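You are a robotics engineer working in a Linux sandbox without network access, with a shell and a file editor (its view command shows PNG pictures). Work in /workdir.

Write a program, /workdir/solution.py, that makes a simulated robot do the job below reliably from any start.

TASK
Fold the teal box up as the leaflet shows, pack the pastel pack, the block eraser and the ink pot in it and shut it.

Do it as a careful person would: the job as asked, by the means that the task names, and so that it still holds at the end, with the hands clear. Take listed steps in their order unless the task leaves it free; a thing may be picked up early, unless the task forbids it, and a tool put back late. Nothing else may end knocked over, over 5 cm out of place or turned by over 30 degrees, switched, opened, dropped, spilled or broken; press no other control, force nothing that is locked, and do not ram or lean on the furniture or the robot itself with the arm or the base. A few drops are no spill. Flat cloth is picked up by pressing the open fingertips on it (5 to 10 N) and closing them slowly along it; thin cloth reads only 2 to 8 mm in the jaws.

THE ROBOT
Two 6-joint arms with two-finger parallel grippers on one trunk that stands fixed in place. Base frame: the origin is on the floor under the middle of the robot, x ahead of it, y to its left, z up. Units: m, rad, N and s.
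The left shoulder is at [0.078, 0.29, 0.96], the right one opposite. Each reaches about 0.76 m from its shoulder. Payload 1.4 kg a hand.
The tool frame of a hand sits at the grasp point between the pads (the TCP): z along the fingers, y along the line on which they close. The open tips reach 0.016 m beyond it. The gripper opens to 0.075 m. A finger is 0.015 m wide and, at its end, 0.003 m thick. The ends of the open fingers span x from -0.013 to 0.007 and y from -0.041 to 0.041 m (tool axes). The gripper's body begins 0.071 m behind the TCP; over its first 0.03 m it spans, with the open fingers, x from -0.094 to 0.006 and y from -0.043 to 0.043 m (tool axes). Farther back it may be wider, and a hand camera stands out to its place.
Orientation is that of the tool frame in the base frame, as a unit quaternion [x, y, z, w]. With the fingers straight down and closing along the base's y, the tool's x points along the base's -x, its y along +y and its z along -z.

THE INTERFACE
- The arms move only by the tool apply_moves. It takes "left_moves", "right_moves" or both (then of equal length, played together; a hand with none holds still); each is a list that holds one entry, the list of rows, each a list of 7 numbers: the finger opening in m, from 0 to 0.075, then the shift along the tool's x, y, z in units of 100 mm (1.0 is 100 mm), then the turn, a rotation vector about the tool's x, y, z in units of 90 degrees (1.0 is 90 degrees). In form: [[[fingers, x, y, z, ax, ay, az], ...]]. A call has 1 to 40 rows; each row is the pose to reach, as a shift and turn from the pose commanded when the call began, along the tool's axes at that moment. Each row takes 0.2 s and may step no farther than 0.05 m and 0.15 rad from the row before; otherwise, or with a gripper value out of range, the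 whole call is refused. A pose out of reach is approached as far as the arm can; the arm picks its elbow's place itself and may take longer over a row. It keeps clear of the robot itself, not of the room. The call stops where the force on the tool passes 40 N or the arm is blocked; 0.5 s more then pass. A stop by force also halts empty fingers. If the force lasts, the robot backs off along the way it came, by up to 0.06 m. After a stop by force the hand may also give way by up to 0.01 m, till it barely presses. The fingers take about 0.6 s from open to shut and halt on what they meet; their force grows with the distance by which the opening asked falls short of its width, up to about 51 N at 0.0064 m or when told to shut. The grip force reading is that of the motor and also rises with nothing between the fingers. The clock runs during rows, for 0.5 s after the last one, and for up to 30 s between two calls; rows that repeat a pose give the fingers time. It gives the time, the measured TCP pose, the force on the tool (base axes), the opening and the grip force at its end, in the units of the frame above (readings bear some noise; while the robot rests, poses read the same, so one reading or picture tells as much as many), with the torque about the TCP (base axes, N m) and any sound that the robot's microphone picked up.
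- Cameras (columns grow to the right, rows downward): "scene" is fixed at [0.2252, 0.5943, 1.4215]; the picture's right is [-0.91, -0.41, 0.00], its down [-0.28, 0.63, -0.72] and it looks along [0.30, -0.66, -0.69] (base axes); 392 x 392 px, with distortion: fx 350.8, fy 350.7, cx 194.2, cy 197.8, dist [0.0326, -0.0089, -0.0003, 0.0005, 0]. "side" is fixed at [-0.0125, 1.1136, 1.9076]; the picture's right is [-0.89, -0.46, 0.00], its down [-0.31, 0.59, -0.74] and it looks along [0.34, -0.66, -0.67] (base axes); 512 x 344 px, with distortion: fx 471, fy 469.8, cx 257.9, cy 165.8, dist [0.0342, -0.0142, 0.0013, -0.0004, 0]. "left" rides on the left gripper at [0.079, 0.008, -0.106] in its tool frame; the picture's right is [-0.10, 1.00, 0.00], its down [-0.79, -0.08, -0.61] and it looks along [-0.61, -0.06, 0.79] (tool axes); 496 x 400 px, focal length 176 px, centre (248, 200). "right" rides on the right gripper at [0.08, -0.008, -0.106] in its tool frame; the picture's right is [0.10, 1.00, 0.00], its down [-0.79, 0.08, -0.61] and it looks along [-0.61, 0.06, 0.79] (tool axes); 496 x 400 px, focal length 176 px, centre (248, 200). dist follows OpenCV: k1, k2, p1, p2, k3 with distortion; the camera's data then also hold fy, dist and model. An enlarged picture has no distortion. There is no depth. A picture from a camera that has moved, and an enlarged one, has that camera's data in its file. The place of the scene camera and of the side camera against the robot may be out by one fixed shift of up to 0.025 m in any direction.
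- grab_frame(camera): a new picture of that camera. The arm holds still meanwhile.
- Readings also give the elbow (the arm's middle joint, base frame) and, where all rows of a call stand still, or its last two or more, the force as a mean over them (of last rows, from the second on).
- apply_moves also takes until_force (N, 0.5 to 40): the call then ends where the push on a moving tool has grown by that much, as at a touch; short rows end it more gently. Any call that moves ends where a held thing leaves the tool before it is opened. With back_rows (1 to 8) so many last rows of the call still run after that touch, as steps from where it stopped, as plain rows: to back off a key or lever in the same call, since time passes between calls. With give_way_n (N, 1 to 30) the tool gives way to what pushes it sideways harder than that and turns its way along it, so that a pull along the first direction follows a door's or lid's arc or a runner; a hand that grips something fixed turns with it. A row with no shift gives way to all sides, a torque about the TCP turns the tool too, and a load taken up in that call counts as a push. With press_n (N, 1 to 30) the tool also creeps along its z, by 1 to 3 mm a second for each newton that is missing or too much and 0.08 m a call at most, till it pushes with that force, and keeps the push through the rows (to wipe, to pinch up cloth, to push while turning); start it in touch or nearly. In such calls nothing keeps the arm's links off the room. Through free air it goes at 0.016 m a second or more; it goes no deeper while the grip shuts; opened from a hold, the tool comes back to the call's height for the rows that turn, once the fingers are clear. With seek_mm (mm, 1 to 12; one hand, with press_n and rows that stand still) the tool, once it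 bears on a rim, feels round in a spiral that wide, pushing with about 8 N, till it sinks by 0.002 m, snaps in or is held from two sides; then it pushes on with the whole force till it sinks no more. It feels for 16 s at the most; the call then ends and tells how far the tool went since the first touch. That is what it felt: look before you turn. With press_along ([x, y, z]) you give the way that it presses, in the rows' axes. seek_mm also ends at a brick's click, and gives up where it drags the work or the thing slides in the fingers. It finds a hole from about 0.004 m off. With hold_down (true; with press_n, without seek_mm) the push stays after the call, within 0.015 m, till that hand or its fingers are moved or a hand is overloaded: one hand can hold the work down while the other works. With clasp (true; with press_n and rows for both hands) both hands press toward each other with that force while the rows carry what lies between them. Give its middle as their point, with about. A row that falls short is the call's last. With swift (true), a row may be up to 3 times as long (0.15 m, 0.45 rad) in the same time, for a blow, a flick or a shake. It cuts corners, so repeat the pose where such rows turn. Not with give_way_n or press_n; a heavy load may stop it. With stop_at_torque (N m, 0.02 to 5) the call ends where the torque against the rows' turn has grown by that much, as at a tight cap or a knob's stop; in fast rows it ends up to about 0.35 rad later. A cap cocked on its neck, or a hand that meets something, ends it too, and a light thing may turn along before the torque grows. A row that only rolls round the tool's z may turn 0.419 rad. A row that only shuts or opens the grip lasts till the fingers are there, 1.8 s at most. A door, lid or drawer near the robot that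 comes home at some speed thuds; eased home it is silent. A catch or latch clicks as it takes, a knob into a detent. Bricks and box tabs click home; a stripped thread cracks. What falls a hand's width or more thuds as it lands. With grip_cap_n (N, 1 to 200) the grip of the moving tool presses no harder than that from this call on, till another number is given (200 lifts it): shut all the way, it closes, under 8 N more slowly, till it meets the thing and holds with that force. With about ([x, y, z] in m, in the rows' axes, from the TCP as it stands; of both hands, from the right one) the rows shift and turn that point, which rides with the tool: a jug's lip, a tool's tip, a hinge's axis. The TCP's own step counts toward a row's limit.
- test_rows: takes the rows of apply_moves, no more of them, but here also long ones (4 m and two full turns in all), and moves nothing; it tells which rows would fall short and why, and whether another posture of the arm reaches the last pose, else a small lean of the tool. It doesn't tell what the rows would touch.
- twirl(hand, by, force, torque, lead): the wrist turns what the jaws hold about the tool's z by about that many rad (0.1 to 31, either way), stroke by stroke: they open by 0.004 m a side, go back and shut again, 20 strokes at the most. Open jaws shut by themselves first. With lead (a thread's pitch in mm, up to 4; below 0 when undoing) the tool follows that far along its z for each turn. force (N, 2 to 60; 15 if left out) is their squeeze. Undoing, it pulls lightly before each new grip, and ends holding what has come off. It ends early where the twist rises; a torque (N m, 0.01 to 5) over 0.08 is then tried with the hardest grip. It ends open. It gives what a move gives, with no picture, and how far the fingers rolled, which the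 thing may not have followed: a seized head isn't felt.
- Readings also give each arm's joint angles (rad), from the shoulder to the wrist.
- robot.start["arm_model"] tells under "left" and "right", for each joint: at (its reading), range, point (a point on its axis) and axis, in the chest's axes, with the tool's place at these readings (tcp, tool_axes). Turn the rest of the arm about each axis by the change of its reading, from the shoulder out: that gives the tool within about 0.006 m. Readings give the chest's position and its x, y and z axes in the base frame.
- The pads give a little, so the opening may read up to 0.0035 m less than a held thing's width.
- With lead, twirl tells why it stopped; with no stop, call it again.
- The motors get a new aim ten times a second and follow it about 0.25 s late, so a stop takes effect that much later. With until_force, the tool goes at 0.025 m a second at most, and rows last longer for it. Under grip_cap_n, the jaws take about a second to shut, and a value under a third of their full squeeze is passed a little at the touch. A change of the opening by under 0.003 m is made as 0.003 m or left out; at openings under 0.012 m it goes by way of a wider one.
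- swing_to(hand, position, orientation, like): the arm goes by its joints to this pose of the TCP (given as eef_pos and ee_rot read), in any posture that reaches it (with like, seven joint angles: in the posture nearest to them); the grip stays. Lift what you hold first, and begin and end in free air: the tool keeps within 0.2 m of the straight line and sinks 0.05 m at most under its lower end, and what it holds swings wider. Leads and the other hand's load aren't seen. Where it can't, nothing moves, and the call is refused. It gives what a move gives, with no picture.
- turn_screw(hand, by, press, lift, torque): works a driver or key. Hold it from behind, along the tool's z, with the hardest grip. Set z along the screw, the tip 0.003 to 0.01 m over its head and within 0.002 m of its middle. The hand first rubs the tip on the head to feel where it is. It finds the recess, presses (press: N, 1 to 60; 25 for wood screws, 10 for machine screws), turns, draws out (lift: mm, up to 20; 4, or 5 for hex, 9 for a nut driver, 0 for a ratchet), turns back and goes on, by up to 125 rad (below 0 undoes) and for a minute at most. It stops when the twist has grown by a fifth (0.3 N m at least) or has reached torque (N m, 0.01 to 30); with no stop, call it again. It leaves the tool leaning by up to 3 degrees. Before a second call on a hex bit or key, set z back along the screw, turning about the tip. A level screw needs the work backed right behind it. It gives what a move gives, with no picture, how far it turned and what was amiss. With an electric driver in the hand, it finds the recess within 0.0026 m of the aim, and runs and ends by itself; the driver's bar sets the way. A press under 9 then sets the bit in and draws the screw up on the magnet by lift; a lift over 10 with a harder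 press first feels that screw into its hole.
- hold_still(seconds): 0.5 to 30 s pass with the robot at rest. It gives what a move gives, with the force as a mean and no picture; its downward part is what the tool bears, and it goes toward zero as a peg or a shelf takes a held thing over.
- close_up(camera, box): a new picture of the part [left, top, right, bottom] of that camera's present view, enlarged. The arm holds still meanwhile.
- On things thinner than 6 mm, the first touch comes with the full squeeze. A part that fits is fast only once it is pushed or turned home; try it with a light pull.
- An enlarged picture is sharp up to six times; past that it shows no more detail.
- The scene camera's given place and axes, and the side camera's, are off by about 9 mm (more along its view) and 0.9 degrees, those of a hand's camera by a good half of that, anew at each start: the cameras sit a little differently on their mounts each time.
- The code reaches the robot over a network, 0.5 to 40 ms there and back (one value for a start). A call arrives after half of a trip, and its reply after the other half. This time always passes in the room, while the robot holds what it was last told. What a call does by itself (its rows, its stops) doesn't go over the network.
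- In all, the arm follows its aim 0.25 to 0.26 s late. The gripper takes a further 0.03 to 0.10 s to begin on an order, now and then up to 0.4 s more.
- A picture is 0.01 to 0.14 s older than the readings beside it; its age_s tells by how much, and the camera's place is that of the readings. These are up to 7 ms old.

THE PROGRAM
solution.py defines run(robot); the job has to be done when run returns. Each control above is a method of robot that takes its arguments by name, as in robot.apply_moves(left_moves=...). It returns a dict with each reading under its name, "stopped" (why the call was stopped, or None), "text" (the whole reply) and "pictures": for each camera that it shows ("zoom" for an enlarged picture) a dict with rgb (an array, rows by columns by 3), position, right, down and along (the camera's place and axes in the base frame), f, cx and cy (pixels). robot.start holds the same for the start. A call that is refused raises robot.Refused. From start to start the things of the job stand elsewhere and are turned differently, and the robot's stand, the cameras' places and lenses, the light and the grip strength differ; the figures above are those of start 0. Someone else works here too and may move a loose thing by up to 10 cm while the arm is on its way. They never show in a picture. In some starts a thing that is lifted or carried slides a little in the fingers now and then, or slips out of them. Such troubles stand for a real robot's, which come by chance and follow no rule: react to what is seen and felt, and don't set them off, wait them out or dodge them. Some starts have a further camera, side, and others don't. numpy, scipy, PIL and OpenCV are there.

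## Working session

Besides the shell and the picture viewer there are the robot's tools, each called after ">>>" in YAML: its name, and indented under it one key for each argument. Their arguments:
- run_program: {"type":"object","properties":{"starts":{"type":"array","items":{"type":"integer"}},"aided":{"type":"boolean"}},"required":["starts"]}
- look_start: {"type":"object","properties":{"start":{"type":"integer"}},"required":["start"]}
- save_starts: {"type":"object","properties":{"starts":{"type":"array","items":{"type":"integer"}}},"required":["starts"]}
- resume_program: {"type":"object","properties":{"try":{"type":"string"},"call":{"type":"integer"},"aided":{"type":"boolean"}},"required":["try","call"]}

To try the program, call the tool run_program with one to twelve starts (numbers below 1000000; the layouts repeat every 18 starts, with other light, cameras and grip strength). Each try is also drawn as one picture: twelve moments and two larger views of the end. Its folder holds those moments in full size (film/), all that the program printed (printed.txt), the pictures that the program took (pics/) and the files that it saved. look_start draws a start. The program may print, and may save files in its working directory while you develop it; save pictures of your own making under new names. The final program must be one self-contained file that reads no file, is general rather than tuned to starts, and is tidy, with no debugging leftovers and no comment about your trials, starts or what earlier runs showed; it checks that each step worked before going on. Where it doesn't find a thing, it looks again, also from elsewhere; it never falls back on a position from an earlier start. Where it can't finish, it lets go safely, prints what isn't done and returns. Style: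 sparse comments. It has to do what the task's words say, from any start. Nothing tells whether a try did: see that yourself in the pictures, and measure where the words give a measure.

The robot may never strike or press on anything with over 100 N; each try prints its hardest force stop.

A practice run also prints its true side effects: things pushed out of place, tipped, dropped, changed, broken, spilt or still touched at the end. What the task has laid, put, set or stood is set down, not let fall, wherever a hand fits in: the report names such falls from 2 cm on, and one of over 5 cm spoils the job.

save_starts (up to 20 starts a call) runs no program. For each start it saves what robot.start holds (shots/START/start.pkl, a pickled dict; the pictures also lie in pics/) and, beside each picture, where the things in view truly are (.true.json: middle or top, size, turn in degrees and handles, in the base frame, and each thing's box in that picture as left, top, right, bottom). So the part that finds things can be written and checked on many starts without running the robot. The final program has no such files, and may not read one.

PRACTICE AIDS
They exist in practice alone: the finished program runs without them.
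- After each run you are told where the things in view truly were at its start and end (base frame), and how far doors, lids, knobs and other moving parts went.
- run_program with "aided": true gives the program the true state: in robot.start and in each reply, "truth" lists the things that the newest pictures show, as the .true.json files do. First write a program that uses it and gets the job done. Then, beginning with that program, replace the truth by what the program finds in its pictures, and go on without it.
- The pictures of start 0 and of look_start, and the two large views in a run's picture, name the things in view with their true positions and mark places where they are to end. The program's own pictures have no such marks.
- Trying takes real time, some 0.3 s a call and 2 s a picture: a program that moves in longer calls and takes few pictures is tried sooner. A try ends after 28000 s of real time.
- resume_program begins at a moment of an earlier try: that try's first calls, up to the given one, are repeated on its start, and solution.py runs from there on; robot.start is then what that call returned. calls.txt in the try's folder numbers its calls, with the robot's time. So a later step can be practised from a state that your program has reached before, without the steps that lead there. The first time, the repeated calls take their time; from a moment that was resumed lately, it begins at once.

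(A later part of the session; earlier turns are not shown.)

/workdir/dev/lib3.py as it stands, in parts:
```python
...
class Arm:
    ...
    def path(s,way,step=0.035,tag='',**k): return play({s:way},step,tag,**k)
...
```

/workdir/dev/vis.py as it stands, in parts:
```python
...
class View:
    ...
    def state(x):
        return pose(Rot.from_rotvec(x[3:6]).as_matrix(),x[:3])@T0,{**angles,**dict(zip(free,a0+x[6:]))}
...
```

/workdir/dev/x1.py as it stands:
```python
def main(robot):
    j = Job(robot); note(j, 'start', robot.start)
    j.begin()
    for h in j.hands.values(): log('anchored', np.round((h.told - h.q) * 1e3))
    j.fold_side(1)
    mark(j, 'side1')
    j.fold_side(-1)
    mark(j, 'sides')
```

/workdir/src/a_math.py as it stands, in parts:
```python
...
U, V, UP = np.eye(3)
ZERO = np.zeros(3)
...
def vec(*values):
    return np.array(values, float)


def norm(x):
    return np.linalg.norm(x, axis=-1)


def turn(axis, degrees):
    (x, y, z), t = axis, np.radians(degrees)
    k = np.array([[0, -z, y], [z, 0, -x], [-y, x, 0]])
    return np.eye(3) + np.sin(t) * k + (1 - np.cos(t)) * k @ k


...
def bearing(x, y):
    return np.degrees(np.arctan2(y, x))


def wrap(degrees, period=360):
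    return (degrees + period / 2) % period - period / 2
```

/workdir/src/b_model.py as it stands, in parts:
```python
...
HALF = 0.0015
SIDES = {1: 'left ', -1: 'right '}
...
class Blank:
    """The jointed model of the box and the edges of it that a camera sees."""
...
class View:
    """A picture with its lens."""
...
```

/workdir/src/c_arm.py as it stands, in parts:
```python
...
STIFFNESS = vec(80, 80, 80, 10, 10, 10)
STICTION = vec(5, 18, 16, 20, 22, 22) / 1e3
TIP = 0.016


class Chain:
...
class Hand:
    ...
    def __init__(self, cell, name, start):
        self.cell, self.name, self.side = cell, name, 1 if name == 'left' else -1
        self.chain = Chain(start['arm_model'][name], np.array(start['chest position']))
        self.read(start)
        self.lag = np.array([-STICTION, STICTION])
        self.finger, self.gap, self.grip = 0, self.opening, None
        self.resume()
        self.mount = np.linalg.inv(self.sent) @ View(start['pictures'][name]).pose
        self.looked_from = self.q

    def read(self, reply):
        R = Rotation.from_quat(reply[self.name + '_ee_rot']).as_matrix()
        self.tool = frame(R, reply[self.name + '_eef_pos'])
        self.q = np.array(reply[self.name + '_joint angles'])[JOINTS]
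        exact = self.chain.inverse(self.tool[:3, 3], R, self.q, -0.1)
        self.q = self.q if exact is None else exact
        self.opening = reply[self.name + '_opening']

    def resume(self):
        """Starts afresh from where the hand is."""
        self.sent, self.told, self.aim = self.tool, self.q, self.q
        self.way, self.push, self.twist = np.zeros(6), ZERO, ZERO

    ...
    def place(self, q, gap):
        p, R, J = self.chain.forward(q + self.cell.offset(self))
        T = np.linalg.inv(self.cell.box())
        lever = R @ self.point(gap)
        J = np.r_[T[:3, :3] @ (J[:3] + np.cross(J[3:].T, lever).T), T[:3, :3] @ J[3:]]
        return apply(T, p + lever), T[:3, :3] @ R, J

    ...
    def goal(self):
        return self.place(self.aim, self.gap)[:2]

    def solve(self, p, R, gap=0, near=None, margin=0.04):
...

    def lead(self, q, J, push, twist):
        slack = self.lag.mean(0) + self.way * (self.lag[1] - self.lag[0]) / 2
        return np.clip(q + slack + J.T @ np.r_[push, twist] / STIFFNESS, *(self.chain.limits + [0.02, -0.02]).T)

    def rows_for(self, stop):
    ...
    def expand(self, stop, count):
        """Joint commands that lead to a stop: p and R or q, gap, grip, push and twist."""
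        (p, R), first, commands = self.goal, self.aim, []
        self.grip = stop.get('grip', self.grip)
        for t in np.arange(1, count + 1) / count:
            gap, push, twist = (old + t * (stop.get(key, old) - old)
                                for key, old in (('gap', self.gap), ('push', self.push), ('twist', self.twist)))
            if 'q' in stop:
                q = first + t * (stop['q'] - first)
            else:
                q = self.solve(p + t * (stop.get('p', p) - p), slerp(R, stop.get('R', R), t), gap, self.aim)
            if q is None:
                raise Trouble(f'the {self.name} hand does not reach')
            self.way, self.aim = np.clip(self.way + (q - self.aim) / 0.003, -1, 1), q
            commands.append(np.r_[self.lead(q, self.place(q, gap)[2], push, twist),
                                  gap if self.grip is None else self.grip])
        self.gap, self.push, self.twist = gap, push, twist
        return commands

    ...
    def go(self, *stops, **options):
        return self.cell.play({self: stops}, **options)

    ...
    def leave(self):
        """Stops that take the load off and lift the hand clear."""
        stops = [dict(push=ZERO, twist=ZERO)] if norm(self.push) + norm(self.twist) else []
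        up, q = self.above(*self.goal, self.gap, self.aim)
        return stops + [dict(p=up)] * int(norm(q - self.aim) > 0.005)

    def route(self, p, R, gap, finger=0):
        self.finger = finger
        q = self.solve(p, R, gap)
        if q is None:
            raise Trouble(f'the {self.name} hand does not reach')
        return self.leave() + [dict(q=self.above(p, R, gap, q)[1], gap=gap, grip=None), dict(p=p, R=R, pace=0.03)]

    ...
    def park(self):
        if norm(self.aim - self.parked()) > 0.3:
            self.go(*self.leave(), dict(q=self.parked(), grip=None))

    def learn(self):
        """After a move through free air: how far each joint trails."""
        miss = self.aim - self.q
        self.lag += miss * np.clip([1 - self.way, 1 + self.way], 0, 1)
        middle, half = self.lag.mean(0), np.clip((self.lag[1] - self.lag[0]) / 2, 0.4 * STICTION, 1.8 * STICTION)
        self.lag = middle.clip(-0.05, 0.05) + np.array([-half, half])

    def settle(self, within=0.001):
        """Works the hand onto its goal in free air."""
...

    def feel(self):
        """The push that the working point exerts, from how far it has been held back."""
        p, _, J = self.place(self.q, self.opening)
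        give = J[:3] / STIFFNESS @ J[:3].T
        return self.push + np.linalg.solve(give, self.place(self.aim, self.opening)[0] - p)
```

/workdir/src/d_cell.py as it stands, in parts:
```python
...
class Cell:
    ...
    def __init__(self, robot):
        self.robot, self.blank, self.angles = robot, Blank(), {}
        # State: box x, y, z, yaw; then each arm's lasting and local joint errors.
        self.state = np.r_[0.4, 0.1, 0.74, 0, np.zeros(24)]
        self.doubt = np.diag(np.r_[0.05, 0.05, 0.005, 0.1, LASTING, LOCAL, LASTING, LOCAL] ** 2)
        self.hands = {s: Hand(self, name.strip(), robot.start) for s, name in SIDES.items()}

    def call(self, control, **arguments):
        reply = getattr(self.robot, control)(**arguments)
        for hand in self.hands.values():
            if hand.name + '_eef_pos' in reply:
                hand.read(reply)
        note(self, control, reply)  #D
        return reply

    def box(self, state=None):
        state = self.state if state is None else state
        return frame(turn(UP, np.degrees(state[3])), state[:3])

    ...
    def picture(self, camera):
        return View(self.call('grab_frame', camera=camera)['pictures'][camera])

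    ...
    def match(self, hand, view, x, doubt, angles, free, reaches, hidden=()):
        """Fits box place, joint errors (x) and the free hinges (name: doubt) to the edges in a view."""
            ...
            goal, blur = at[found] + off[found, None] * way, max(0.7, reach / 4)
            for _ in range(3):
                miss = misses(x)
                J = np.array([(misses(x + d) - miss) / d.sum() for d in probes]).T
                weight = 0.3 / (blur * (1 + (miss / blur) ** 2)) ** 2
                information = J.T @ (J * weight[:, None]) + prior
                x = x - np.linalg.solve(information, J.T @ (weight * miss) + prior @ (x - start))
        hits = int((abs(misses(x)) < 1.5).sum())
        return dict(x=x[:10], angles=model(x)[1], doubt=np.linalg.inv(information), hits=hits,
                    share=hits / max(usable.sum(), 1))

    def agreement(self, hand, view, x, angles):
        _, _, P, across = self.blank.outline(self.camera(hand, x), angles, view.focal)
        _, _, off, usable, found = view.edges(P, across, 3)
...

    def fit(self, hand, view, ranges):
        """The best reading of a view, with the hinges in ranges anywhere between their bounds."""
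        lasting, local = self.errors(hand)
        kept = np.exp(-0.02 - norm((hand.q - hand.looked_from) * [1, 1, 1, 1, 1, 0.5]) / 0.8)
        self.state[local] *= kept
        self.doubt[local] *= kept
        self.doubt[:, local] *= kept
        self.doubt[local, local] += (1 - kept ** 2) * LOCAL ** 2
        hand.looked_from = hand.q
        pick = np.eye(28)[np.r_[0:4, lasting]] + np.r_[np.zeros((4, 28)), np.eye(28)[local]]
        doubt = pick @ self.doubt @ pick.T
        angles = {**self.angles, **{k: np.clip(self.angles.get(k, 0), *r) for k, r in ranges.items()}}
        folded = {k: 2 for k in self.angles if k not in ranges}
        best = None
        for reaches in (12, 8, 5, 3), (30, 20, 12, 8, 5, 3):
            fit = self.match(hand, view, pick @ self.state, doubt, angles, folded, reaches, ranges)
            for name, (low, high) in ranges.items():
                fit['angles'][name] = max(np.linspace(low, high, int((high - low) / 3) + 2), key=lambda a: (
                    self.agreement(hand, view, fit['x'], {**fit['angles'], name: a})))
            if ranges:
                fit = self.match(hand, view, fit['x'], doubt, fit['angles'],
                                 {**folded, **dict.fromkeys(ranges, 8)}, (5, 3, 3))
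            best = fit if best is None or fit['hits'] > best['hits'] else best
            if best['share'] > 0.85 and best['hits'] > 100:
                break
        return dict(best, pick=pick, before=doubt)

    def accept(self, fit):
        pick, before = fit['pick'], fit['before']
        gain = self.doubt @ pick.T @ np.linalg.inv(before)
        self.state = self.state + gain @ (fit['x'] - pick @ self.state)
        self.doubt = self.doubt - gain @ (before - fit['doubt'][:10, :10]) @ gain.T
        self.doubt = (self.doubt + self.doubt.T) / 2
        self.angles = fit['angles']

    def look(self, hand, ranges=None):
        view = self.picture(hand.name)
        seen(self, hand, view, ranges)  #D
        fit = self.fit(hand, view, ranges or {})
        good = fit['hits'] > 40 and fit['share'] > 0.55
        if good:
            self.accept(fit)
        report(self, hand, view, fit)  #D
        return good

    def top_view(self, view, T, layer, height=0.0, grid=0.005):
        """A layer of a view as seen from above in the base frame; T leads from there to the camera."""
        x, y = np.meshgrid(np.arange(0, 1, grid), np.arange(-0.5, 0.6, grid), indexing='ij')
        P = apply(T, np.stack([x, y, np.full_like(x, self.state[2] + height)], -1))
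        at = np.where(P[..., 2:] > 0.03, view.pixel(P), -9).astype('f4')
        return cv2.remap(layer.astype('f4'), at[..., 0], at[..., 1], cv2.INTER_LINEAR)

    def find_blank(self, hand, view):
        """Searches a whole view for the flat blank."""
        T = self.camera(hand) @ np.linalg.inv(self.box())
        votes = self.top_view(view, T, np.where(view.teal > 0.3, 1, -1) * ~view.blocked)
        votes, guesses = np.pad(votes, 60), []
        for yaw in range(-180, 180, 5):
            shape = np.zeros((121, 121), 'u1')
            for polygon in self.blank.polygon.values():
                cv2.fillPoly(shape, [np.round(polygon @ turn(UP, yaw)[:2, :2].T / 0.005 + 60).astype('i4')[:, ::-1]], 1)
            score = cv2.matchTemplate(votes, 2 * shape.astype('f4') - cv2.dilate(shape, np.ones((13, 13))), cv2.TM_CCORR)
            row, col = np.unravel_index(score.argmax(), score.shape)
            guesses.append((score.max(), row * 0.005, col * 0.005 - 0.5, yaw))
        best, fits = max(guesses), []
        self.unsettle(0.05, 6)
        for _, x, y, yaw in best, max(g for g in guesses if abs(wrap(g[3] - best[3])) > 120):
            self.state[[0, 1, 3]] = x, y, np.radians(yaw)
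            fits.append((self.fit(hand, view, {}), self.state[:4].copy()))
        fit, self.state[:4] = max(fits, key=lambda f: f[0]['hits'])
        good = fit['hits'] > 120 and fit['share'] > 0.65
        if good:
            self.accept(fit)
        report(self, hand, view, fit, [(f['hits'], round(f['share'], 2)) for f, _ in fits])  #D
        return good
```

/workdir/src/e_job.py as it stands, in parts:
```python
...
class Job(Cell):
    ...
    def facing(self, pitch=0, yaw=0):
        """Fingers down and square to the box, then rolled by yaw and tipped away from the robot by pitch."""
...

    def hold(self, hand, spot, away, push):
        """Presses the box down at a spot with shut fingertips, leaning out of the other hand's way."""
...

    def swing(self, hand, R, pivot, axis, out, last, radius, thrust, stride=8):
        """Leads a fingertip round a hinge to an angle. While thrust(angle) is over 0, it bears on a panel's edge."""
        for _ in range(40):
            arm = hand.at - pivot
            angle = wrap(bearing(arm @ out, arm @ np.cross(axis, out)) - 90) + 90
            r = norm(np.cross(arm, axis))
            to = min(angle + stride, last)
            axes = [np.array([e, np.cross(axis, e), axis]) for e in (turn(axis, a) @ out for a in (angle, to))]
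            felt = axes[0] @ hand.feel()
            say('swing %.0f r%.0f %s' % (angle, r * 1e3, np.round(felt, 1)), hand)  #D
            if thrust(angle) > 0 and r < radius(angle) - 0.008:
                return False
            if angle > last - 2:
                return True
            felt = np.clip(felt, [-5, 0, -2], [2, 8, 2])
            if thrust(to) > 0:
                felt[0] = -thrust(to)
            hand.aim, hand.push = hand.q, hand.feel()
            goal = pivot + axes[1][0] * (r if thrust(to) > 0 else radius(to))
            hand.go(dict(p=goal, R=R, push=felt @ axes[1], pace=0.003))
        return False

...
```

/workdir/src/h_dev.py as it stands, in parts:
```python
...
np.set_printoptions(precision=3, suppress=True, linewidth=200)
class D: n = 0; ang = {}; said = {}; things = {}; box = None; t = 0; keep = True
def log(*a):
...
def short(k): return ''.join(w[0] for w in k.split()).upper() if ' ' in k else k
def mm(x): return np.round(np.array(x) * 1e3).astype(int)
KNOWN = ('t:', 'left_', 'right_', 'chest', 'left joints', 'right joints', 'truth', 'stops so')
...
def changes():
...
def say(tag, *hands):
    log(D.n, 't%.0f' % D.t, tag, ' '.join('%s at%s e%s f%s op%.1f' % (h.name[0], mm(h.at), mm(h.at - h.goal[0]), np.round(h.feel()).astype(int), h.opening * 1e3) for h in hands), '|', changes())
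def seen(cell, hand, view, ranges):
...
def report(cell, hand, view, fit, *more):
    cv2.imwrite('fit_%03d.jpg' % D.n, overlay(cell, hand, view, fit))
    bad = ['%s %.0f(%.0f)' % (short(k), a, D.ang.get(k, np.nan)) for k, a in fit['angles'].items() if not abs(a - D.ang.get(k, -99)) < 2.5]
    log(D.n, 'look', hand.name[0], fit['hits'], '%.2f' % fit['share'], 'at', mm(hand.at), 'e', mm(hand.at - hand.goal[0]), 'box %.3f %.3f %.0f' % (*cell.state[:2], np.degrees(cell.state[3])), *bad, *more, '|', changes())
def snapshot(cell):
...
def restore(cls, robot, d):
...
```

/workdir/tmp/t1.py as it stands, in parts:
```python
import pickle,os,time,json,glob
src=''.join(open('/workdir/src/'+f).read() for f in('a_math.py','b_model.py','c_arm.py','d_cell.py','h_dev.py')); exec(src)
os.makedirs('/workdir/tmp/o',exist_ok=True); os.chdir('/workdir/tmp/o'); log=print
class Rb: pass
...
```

View /workdir/tmp/a.png

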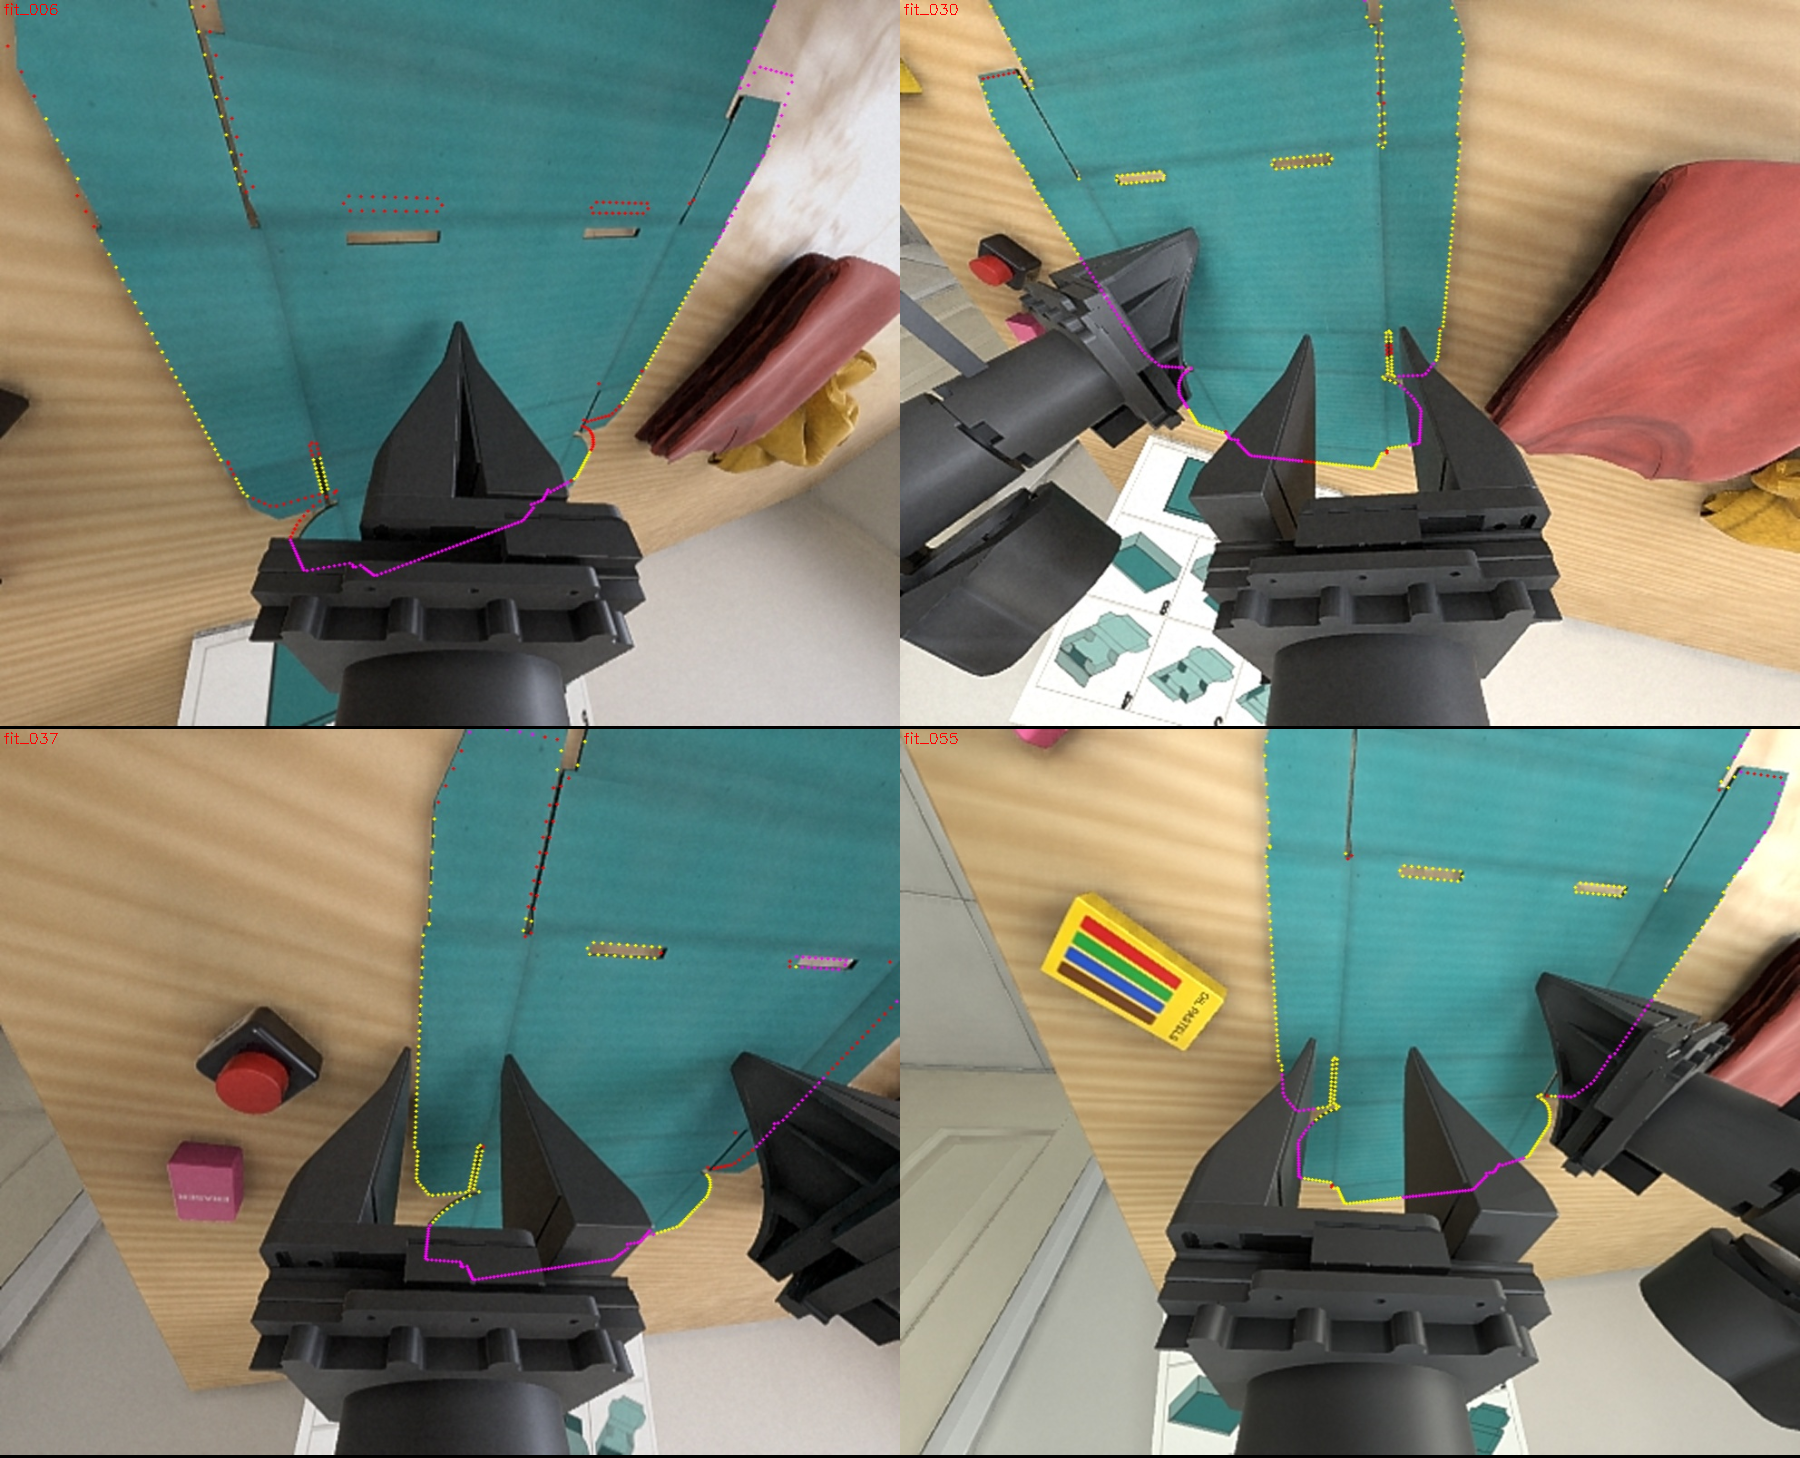

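```bash
cd /workdir/src && python3 - <<'E'
s=open('c_arm.py').read()
s=s.replace('''STICTION = vec(5, 18, 16, 20, 22, 22) / 1e3
''','''FRICTION = vec(3.5, 20, 11, 14, 12, 10) / 1e3
JOLT = vec(8, 12, 18, 25, 25, 20) / 1e3
''')
s=s.replace('''        self.lag = np.array([-STICTION, STICTION])
''','')
s=s.replace("self.way, self.push, self.twist = np.zeros(6), ZERO, ZERO","self.way, self.bias, self.push, self.twist = np.zeros(6), np.zeros(6), ZERO, ZERO")
s=s.replace('''    def lead(self, q, J, push, twist):
        slack = self.lag.mean(0) + self.way * (self.lag[1] - self.lag[0]) / 2
        return np.clip(q + slack + J.T @ np.r_[push, twist] / STIFFNESS, *(self.chain.limits + [0.02, -0.02]).T)
''','''    def lead(self, q, gap, bias, push, twist):
        load = self.place(q, gap)[2].T @ np.r_[push, twist] / STIFFNESS
        return np.clip(q + self.way * FRICTION + bias + load, *(self.chain.limits + [0.02, -0.02]).T)
''')
s=s.replace('''            gap, push, twist = (old + t * (stop.get(key, old) - old)
                                for key, old in (('gap', self.gap), ('push', self.push), ('twist', self.twist)))
''','''            gap, *load = (old + t * (stop.get(key, old) - old) for key, old in (
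                ('gap', self.gap), ('bias', self.bias), ('push', self.push), ('twist', self.twist)))
''')
s=s.replace('''            commands.append(np.r_[self.lead(q, self.place(q, gap)[2], push, twist),
                                  gap if self.grip is None else self.grip])
        self.gap, self.push, self.twist = gap, push, twist
''','''            commands.append(np.r_[self.lead(q, gap, *load), gap if self.grip is None else self.grip])
        self.gap, (self.bias, self.push, self.twist) = gap, load
''')
s=s.replace('''        stops = [dict(push=ZERO, twist=ZERO)] if norm(self.push) + norm(self.twist) else []
''','''        stops = [EASE] if norm(self.push) + norm(self.twist) + norm(self.bias) else []
''')
s=s.replace("TIP = 0.016\n","TIP = 0.016\nEASE = dict(push=ZERO, twist=ZERO, bias=np.zeros(6))\n")
a=s.index('    def learn(self):'); b=s.index('    def feel(self):')
s=s[:a]+'''    def settle(self, within=0.002):
        """Works the hand onto its goal in free air. Joints stick, so those that are off take a short run-up."""
        for _ in range(3):
            p, _, J = self.place(self.aim, self.opening)
            miss = self.aim - self.q
            log('  settle', self.name[0], '%.1f' % (norm(self.at - p) * 1e3), np.round(miss * 1e3).astype(int), self.way.round().astype(int)) if D.verbose else 0  #D
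            if norm(self.at - p) < within and abs(miss).max() < 0.03:
                return
            off = abs(miss) * np.maximum(norm(J[:3].T), 0.05) > within / 3
            way = np.where(J[2] > 0, -1, 1)
            self.bias = self.bias + np.where(off & (way == self.way) & (abs(miss) < JOLT / 2), miss, 0)
            self.go(*(dict(q=q) for q in [self.aim - off * way * JOLT] * 2 + [self.aim] * 2))

    def catch_up(self, free=None, gain=0.8):
        """Leans harder on the joints that trail; along the direction free, the goal gives way instead."""
        if free is not None:
            p, R = self.goal
            q = self.solve(p + free * ((self.at - p) @ free), R, self.gap, self.aim)
            self.aim = self.aim if q is None else q
        return np.clip(self.bias + gain * (self.aim - self.q), -2.5 * JOLT, 2.5 * JOLT)

'''+s[b:]
s=s.replace('''        give = J[:3] / STIFFNESS @ J[:3].T
        return self.push + np.linalg.solve(give, self.place(self.aim, self.opening)[0] - p)
''','''        strain = (self.told - self.q - self.way * FRICTION) / JOLT
        return np.linalg.lstsq((J[:3] / STIFFNESS / JOLT).T, strain, rcond=None)[0]
''').replace('''        """The push that the working point exerts, from how far it has been held back."""
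        p, _, J = self.place(self.q, self.opening)
''','''        """The push that the working point exerts, from how far the joints are held back."""
        J = self.place(self.q, self.opening)[2]
''')
open('c_arm.py','w').write(s)

s=open('d_cell.py').read()
a=s.index("        angles = {**self.angles, **{k: np.clip"); b=s.index("    def top_view(")
s=s[:a]+'''        angles = {**self.angles, **{k: np.clip(self.angles.get(k, 0), *r) for k, r in ranges.items()}}
        folded = {k: d for k, d in self.play_in.items() if k not in ranges}
        best = self.match(hand, view, pick @ self.state, doubt, angles, folded, (12, 8, 5, 3), ranges)
        shifts = [self.box()[:3, :3] @ d * k for k in (0.008, 0.018) for d in (U, -U, V, -V)]
        for shift in [None] + shifts:
            if best['share'] > 0.88 and best['hits'] > 100:
                break
            x, reaches = ((pick @ self.state, (30, 20, 12, 8, 5, 3)) if shift is None
                          else (best['x'] + np.r_[shift, np.zeros(7)], (12, 8, 5, 3)))
            best = max(best, self.match(hand, view, x, doubt, angles, folded, reaches, ranges), key=lambda f: f['hits'])
        for name, (low, high) in ranges.items():
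            best['angles'][name] = max(np.linspace(low, high, int((high - low) / 3) + 2), key=lambda a: (
                self.agreement(hand, view, best['x'], {**best['angles'], name: a})))
        if ranges:
            best = self.match(hand, view, best['x'], doubt, best['angles'],
                              {**folded, **dict.fromkeys(ranges, 8)}, (5, 3, 3))
        return dict(best, pick=pick, before=doubt)

    def accept(self, fit):
        pick, before = fit['pick'], fit['before']
        gain = self.doubt @ pick.T @ np.linalg.inv(before)
        self.state = self.state + gain @ (fit['x'] - pick @ self.state)
        self.doubt = self.doubt - gain @ (before - fit['doubt'][:10, :10]) @ gain.T
        self.doubt = (self.doubt + self.doubt.T) / 2
        self.angles = fit['angles']
        self.play_in.update(zip(fit['free'], np.hypot(np.diag(fit['doubt'])[10:] ** 0.5, 1.5).clip(2, 8)))

    def look(self, hand, ranges=None):
        view = self.picture(hand.name)
        seen(self, hand, view, ranges)  #D
        fit = self.fit(hand, view, ranges or {})
        good = fit['hits'] > 40 and fit['share'] > 0.55
        if good:
            self.accept(fit)
        report(self, hand, view, fit)  #D
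        return good

'''+s[b:]
s=s.replace("self.robot, self.blank, self.angles = robot, Blank(), {}","self.robot, self.blank, self.angles, self.play_in = robot, Blank(), {}, {}")
s=s.replace("doubt=np.linalg.inv(information), hits=hits,","doubt=np.linalg.inv(information), free=list(free), hits=hits,")
s=s.replace('play_in','leeway')
open('d_cell.py','w').write(s)

s=open('h_dev.py').read()
s=s.replace("keep = True","keep = True; verbose = False")
s=s.replace("""    log(D.n, 'look', hand.name[0], fit['hits'], '%.2f' % fit['share'], 'at', mm(hand.at), 'e', mm(hand.at - hand.goal[0]), 'box %.3f %.3f %.0f' % (*cell.state[:2], np.degrees(cell.state[3])), *bad, *more, '|', changes())""",
"""    log(D.n, 'look', hand.name[0], fit['hits'], '%.2f' % fit['share'], *bad, *more, '|', changes())""")
s=s.replace("def mm(x): return np.round(np.array(x) * 1e3).astype(int)","def ints(x): return ','.join('%d' % round(v) for v in x)\ndef mm(x): return ints(np.array(x) * 1e3)")
s=s.replace("""log(D.n, 't%.0f' % D.t, tag, ' '.join('%s at%s e%s f%s op%.1f' % (h.name[0], mm(h.at), mm(h.at - h.goal[0]), np.round(h.feel()).astype(int), h.opening * 1e3) for h in hands), '|', changes())""",
"""log(D.n, tag, ' '.join('%s@%s e%s f%s g%.0f' % (h.name[0], mm(h.at), mm(h.at - h.goal[0]), ints(h.feel()), h.opening * 1e3) for h in hands), '|', changes())""")
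open('h_dev.py','w').write(s)
s=open('d_cell.py').read()
s=s.replace(", [(f['hits'], round(f['share'], 2)) for f, _ in fits])  #D",")  #D")
open('d_cell.py','w').write(s)

s=open('e_job.py').read()
a=s.index("    def swing(self")
s=s[:a]+'''    def swing(self, hand, R, pivot, axis, out, course, thrust=0):
        """Leads a fingertip round a hinge through (angle, radius, force); with thrust it bears on a panel's edge."""
        def polar(p):
            arm = p - pivot
            return wrap(bearing(arm @ out, arm @ np.cross(axis, out)) - 90) + 90, norm(np.cross(arm, axis))

        edge = polar(hand.at)[1]
        for i, (to, radius, force) in enumerate(course):
            for _ in range(4):
                bias = hand.catch_up(turn(axis, polar(hand.at)[0]) @ out if thrust else None)
                (first, inner), before, stops = polar(hand.goal[0]), hand.push, []
                count = int(abs(to - first) / 4) + 1
                for t in np.arange(1, count + 1) / count:
                    e = turn(axis, first + t * (to - first)) @ out
                    push = force * np.cross(axis, e) - thrust * e
                    stops.append(dict(p=pivot + e * (edge if thrust else inner + t * (radius - inner)), R=R,
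                                      bias=bias, push=push if i and not thrust else before + t * (push - before)))
                hand.go(*stops)
                angle, r = polar(hand.at)
                say('swing %.0f: %.0f r%.0f' % (to, angle, r * 1e3), hand)  #D
                if thrust and (abs(r - edge) > 0.005 or angle > to + 20):
                    return False
                if angle > to - (2 if i == len(course) - 1 and not thrust else 7):
                    break
        return True

    def fold_side(self, s):
        name, out, axis = SIDES[s] + 'side', s * V, s * U
        worker, holder = self.hands[s * self.ahead], self.hands[-s * self.ahead]
        pivot = vec(0, s * 0.1015, HALF)
        worker.park()
        self.hold(holder, vec(0, -s * 0.04, 2 * HALF), -out, 5 * out - 22 * UP)

        def lean(degrees):
            worker.finger = worker.side
            places = [pivot + vec(0, s * v, w) for v, w in ((0.06, 0), (0.06, 0.06), (-0.03, 0.02), (0, 0.06))]
            options = (turn(axis, -degrees) @ self.facing(pitch) for pitch in range(0, 50, 5))
            return next(R for R in options if worker.reaches([(p, R) for p in places], 0.04, 0.2))

        R = lean(10)
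        worker.go(*worker.route(pivot + 0.052 * out + 0.02 * UP, R, 0.04, worker.side))
        worker.settle(0.002)
        self.look(worker)
        edge = pivot + 0.0435 * out - HALF * UP
        worker.go(dict(p=edge + 0.008 * out, R=R, pace=0.01), dict(push=-5 * UP, rows=2),
                  dict(p=edge - 0.004 * out, pace=0.004), dict(push=-5 * UP - 11 * out, rows=3), dict(push=-11 * out))
        say('edge', worker)  #D
        self.swing(worker, R, pivot, axis, out, [(10, 0, 3.5), (22, 0, 5), (38, 0, 4), (56, 0, 3.5)], 11)
        R = lean(20)
        worker.go(dict(push=ZERO), dict(EASE, p=pivot + 0.05 * out + 0.055 * UP, pace=0.01))
        self.look(holder, {name: (0, 60)})
        worker.go(dict(p=pivot + 0.062 * out + 0.04 * UP, R=R), dict(p=pivot + 0.058 * out, pace=0.02),
                  dict(p=pivot + 0.036 * out, push=-2 * UP, pace=0.008), dict(push=ZERO))
        say('under', worker)  #D
        self.swing(worker, R, pivot, axis, out,
                   [(35, 0.034, 2), (75, 0.032, 2.5), (110, 0.032, 2.5), (125, 0.032, 2.5), (131, 0.032, 2.5)])
        self.look(holder, {name: (100, 160)})
        self.call('hold_still', seconds=10)
        say('held', worker, holder)  #D
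        worker.go(EASE, dict(p=pivot + 0.02 * out + 0.045 * UP, pace=0.01))
        worker.go(*worker.leave())
        self.look(holder, {name: (0, 100)})


'''
open('e_job.py','w').write(s)
E
cat > /workdir/tmp/re.py <<'E'
# re-fit saved looks: re.py runs/024_start17/look_006.pkl ...
import sys,pickle,os,time
exec(''.join(open('/workdir/src/'+f).read() for f in('a_math.py','b_model.py','c_arm.py','d_cell.py','h_dev.py')))
fs=[os.path.abspath(f) for f in sys.argv[1:]]; os.chdir('/workdir/tmp/o'); log=print
for f in fs:
    d=pickle.load(open(f,'rb')); c=restore(Cell,None,d['state']); D.ang=d['truth']; D.said=dict(D.ang)
    if not hasattr(c,'leeway'): c.leeway={k:3 for k in c.angles}
    v=View(dict(rgb=d['rgb'],f=d['f'],cx=d['c'][0]+.5,cy=d['c'][1]+.5,right=U,down=V,along=UP,position=ZERO)); h=c.hands[d['hand']]
    t=time.time(); fit=c.fit(h,v,d['ranges'] or {}); report(c,h,v,fit,'%.1fs'%(time.time()-t))
E
mv /workdir/tmp/re.py /workdir/tmp/refit.py; cd /workdir; python3 tmp/refit.py runs/024_start17/look_006.pkl; python3 tmp/t1.py | awk '$5<0.85'
sed -i 's/^    j.begin()/    D.verbose = True; j.begin()/; /anchored/d' dev/x1.py; dev/b.sh dev/x1.py
```

```text
6 look r 216 0.92 0.3s | 
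2 look l 275 0.75 | box 0.408 0.099 29 t0
5 look r 158 0.79 2.5s | 
11 look r 195 0.84 3.5s | 
12 look l 186 0.58 | box 0.433 0.058 177 t0
12 look r 222 0.67 3.2s | 
13 look r 228 0.64 2.3s | 
built
```

>>> run_program:
  starts: [0,17]
  aided: true

```text
start 0: the program ran to its end; ended at 119 s after 64 calls; force stops 0; side effects: kit box is still touched; picture: runs/025_start0/film.png
truly, at the start (base frame, m): teal box middle [0.411, 0.104, 0.741], turned -85.0 degrees; pastel pack middle [0.433, -0.11, 0.748], turned -36.0 degrees; teal box inside top [0.413, 0.104, 0.743], turned -85.0 degrees; block eraser middle [0.319, -0.12, 0.748], turned 38.0 degrees; ink pot middle [0.638, -0.056, 0.755], turned 167.0 degrees; teal box wall top middle [0.301, 0.094, 0.741], turned to -0.0 degrees (shut 90.0, open 0.0); teal box front wall middle [0.326, 0.096, 0.741], turned to -0.0 degrees (shut 90.0, open 0.0); teal box inner wall middle [0.276, 0.092, 0.741], turned to 0.0 degrees (shut 90.0, open 0.0); teal box left front ear middle [0.313, 0.219, 0.741], turned to -0.0 degrees (shut 90.0, open 0.0); teal box right front ear middle [0.334, -0.026, 0.741], turned to -0.0 degrees (shut 90.0, open 0.0); teal box left side middle [0.4, 0.227, 0.741], turned to 0.0 degrees (shut 90.0, open 0.0); teal box right side middle [0.422, -0.019, 0.741], turned to 0.0 degrees (shut 90.0, open 0.0); teal box back wall middle [0.496, 0.111, 0.741], turned to -0.0 degrees (shut 90.0, open 0.0); teal box left back ear middle [0.485, 0.234, 0.741], turned to 0.0 degrees (shut 90.0, open 0.0); teal box right back ear middle [0.506, -0.011, 0.741], turned to 0.0 degrees (shut 90.0, open 0.0); teal box lid middle [0.577, 0.118, 0.741], turned to -0.0 degrees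 (shut 90.0, open 0.0)
truly, at the end (base frame, m): teal box middle [0.411, 0.104, 0.741], turned -85.0 degrees; pastel pack middle [0.433, -0.11, 0.748], turned -36.0 degrees; teal box inside top [0.413, 0.104, 0.743], turned -85.0 degrees; block eraser middle [0.319, -0.12, 0.748], turned 38.0 degrees; ink pot middle [0.638, -0.056, 0.755], turned 167.0 degrees; teal box left side middle [0.402, 0.208, 0.763], turned to 80.3 degrees (shut 90.0, open 0.0); teal box right side middle [0.42, -0.001, 0.763], turned to 80.4 degrees (shut 90.0, open 0.0); teal box front wall middle [0.326, 0.096, 0.742], turned to 0.0 degrees (shut 90.0, open 0.0); teal box back wall middle [0.497, 0.111, 0.741], turned to 0.0 degrees (shut 90.0, open 0.0); teal box left back ear middle [0.487, 0.216, 0.762], turned to -1.2 degrees (shut 90.0, open 0.0); teal box left front ear middle [0.314, 0.201, 0.763], turned to -1.2 degrees (shut 90.0, open 0.0); teal box wall top middle [0.301, 0.094, 0.742], turned to 0.0 degrees (shut 90.0, open 0.0); teal box right front ear middle [0.333, -0.009, 0.763], turned to -1.2 degrees (shut 90.0, open 0.0); teal box right back ear middle [0.505, 0.006, 0.763], turned to -1.2 degrees (shut 90.0, open 0.0); teal box inner wall middle [0.277, 0.092, 0.742], turned to 0.0 degrees (shut 90.0, open 0.0); teal box lid middle [0.577, 0.118, 0.742], turned to -0.0 degrees (shut 90.0, open 0.0)
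truly, parts that move: teal box wall top turns from 90 (shut) to 0 (open) degrees: -0 at the start, -0 to -0 on the way, 0 at the end; teal box front wall turns from 90 (shut) to 0 (open) degrees: -0 at the start, -0 to -0 on the way, 0 at the end; teal box inner wall turns from 90 (shut) to 0 (open) degrees: 0 at the start, 0 to 0 on the way, 0 at the end; teal box left front ear turns from 90 (shut) to 0 (open) degrees: -0 at the start, -2.5 to -0 on the way, -1.2 at the end; teal box right front ear turns from 90 (shut) to 0 (open) degrees: -0 at the start, -2.7 to -0 on the way, -1.2 at the end; teal box left side turns from 90 (shut) to 0 (open) degrees: 0 at the start, 0 to 135.6 on the way, 80.3 at the end; teal box right side turns from 90 (shut) to 0 (open) degrees: 0 at the start, 0 to 135.7 on the way, 80.4 at the end; teal box back wall turns from 90 (shut) to 0 (open) degrees: -0 at the start, -0 to -0 on the way, 0 at the end

start 17: the program ran to its end; ended at 113 s after 56 calls; force stops 0; side effects: kit box is still touched; picture: runs/025_start17/film.png
truly, at the start (base frame, m): teal box middle [0.391, 0.117, 0.741], turned -77.0 degrees; pastel pack middle [0.288, -0.115, 0.748], turned 97.0 degrees; teal box inside top [0.393, 0.117, 0.743], turned -77.0 degrees; block eraser middle [0.521, -0.116, 0.748], turned -92.0 degrees; ink pot middle [0.432, -0.088, 0.755], turned -40.0 degrees; teal box right front ear middle [0.334, -0.023, 0.741], turned to -0.0 degrees (shut 90.0, open 0.0); teal box left front ear middle [0.277, 0.216, 0.741], turned to -0.0 degrees (shut 90.0, open 0.0); teal box front wall middle [0.308, 0.097, 0.741], turned to -0.0 degrees (shut 90.0, open 0.0); teal box wall top middle [0.283, 0.091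, 0.741], turned to -0.0 degrees (shut 90.0, open 0.0); teal box inner wall middle [0.26, 0.086, 0.741], turned to 0.0 degrees (shut 90.0, open 0.0); teal box left side middle [0.362, 0.237, 0.741], turned to 0.0 degrees (shut 90.0, open 0.0); teal box right side middle [0.419, -0.003, 0.741], turned to 0.0 degrees (shut 90.0, open 0.0); teal box left back ear middle [0.445, 0.256, 0.741], turned to 0.0 degrees (shut 90.0, open 0.0); teal box back wall middle [0.474, 0.137, 0.741], turned to -0.0 degrees (shut 90.0, open 0.0); teal box right back ear middle [0.502, 0.017, 0.741], turned to 0.0 degrees (shut 90.0, open 0.0); folded red t-shirt middle [0.395, 0.42, 0.771], turned -89.0 degrees
truly, at the end (base frame, m): teal box middle [0.391, 0.117, 0.741], turned -77.0 degrees; pastel pack middle [0.288, -0.115, 0.748], turned 97.0 degrees; teal box inside top [0.393, 0.117, 0.743], turned -77.0 degrees; block eraser middle [0.521, -0.116, 0.748], turned -92.0 degrees; ink pot middle [0.432, -0.088, 0.755], turned -40.0 degrees; teal box left side middle [0.367, 0.22, 0.763], turned to 77.5 degrees (shut 90.0, open 0.0); teal box right side middle [0.415, 0.015, 0.763], turned to 79.8 degrees (shut 90.0, open 0.0); teal box front wall middle [0.308, 0.097, 0.741], turned to -0.0 degrees (shut 90.0, open 0.0); teal box left front ear middle [0.281, 0.2, 0.762], turned to 0.0 degrees (shut 90.0, open 0.0); teal box back wall middle [0.475, 0.137, 0.741], turned to 0.0 degrees (shut 90.0, open 0.0); teal box left back ear middle [0.449, 0.24, 0.762], turned to 0.0 degrees (shut 90.0, open 0.0); teal box wall top middle [0.283, 0.092, 0.742], turned to -0.0 degrees (shut 90.0, open 0.0); teal box right back ear middle [0.498, 0.034, 0.762], turned to -1.2 degrees (shut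 90.0, open 0.0); teal box right front ear middle [0.33, -0.006, 0.763], turned to -1.2 degrees (shut 90.0, open 0.0); teal box inner wall middle [0.26, 0.086, 0.742], turned to -0.0 degrees (shut 90.0, open 0.0); teal box lid middle [0.553, 0.155, 0.742], turned to -0.0 degrees (shut 90.0, open 0.0)
truly, parts that move: teal box right front ear turns from 90 (shut) to 0 (open) degrees: -0 at the start, -1.2 to -0 on the way, -1.2 at the end; teal box left front ear turns from 90 (shut) to 0 (open) degrees: -0 at the start, -0 to -0 on the way, 0 at the end; teal box front wall turns from 90 (shut) to 0 (open) degrees: -0 at the start, -0 to -0 on the way, -0 at the end; teal box wall top turns from 90 (shut) to 0 (open) degrees: -0 at the start, -0 to -0 on the way, -0 at the end; teal box inner wall turns from 90 (shut) to 0 (open) degrees: 0 at the start, 0 to 0 on the way, -0 at the end; teal box left side turns from 90 (shut) to 0 (open) degrees: 0 at the start, 0 to 131.4 on the way, 77.5 at the end; teal box right side turns from 90 (shut) to 0 (open) degrees: 0 at the start, 0 to 134.8 on the way, 79.8 at the end; teal box left back ear turns from 90 (shut) to 0 (open) degrees: 0 at the start, 0 to 0 on the way, 0 at the end
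```

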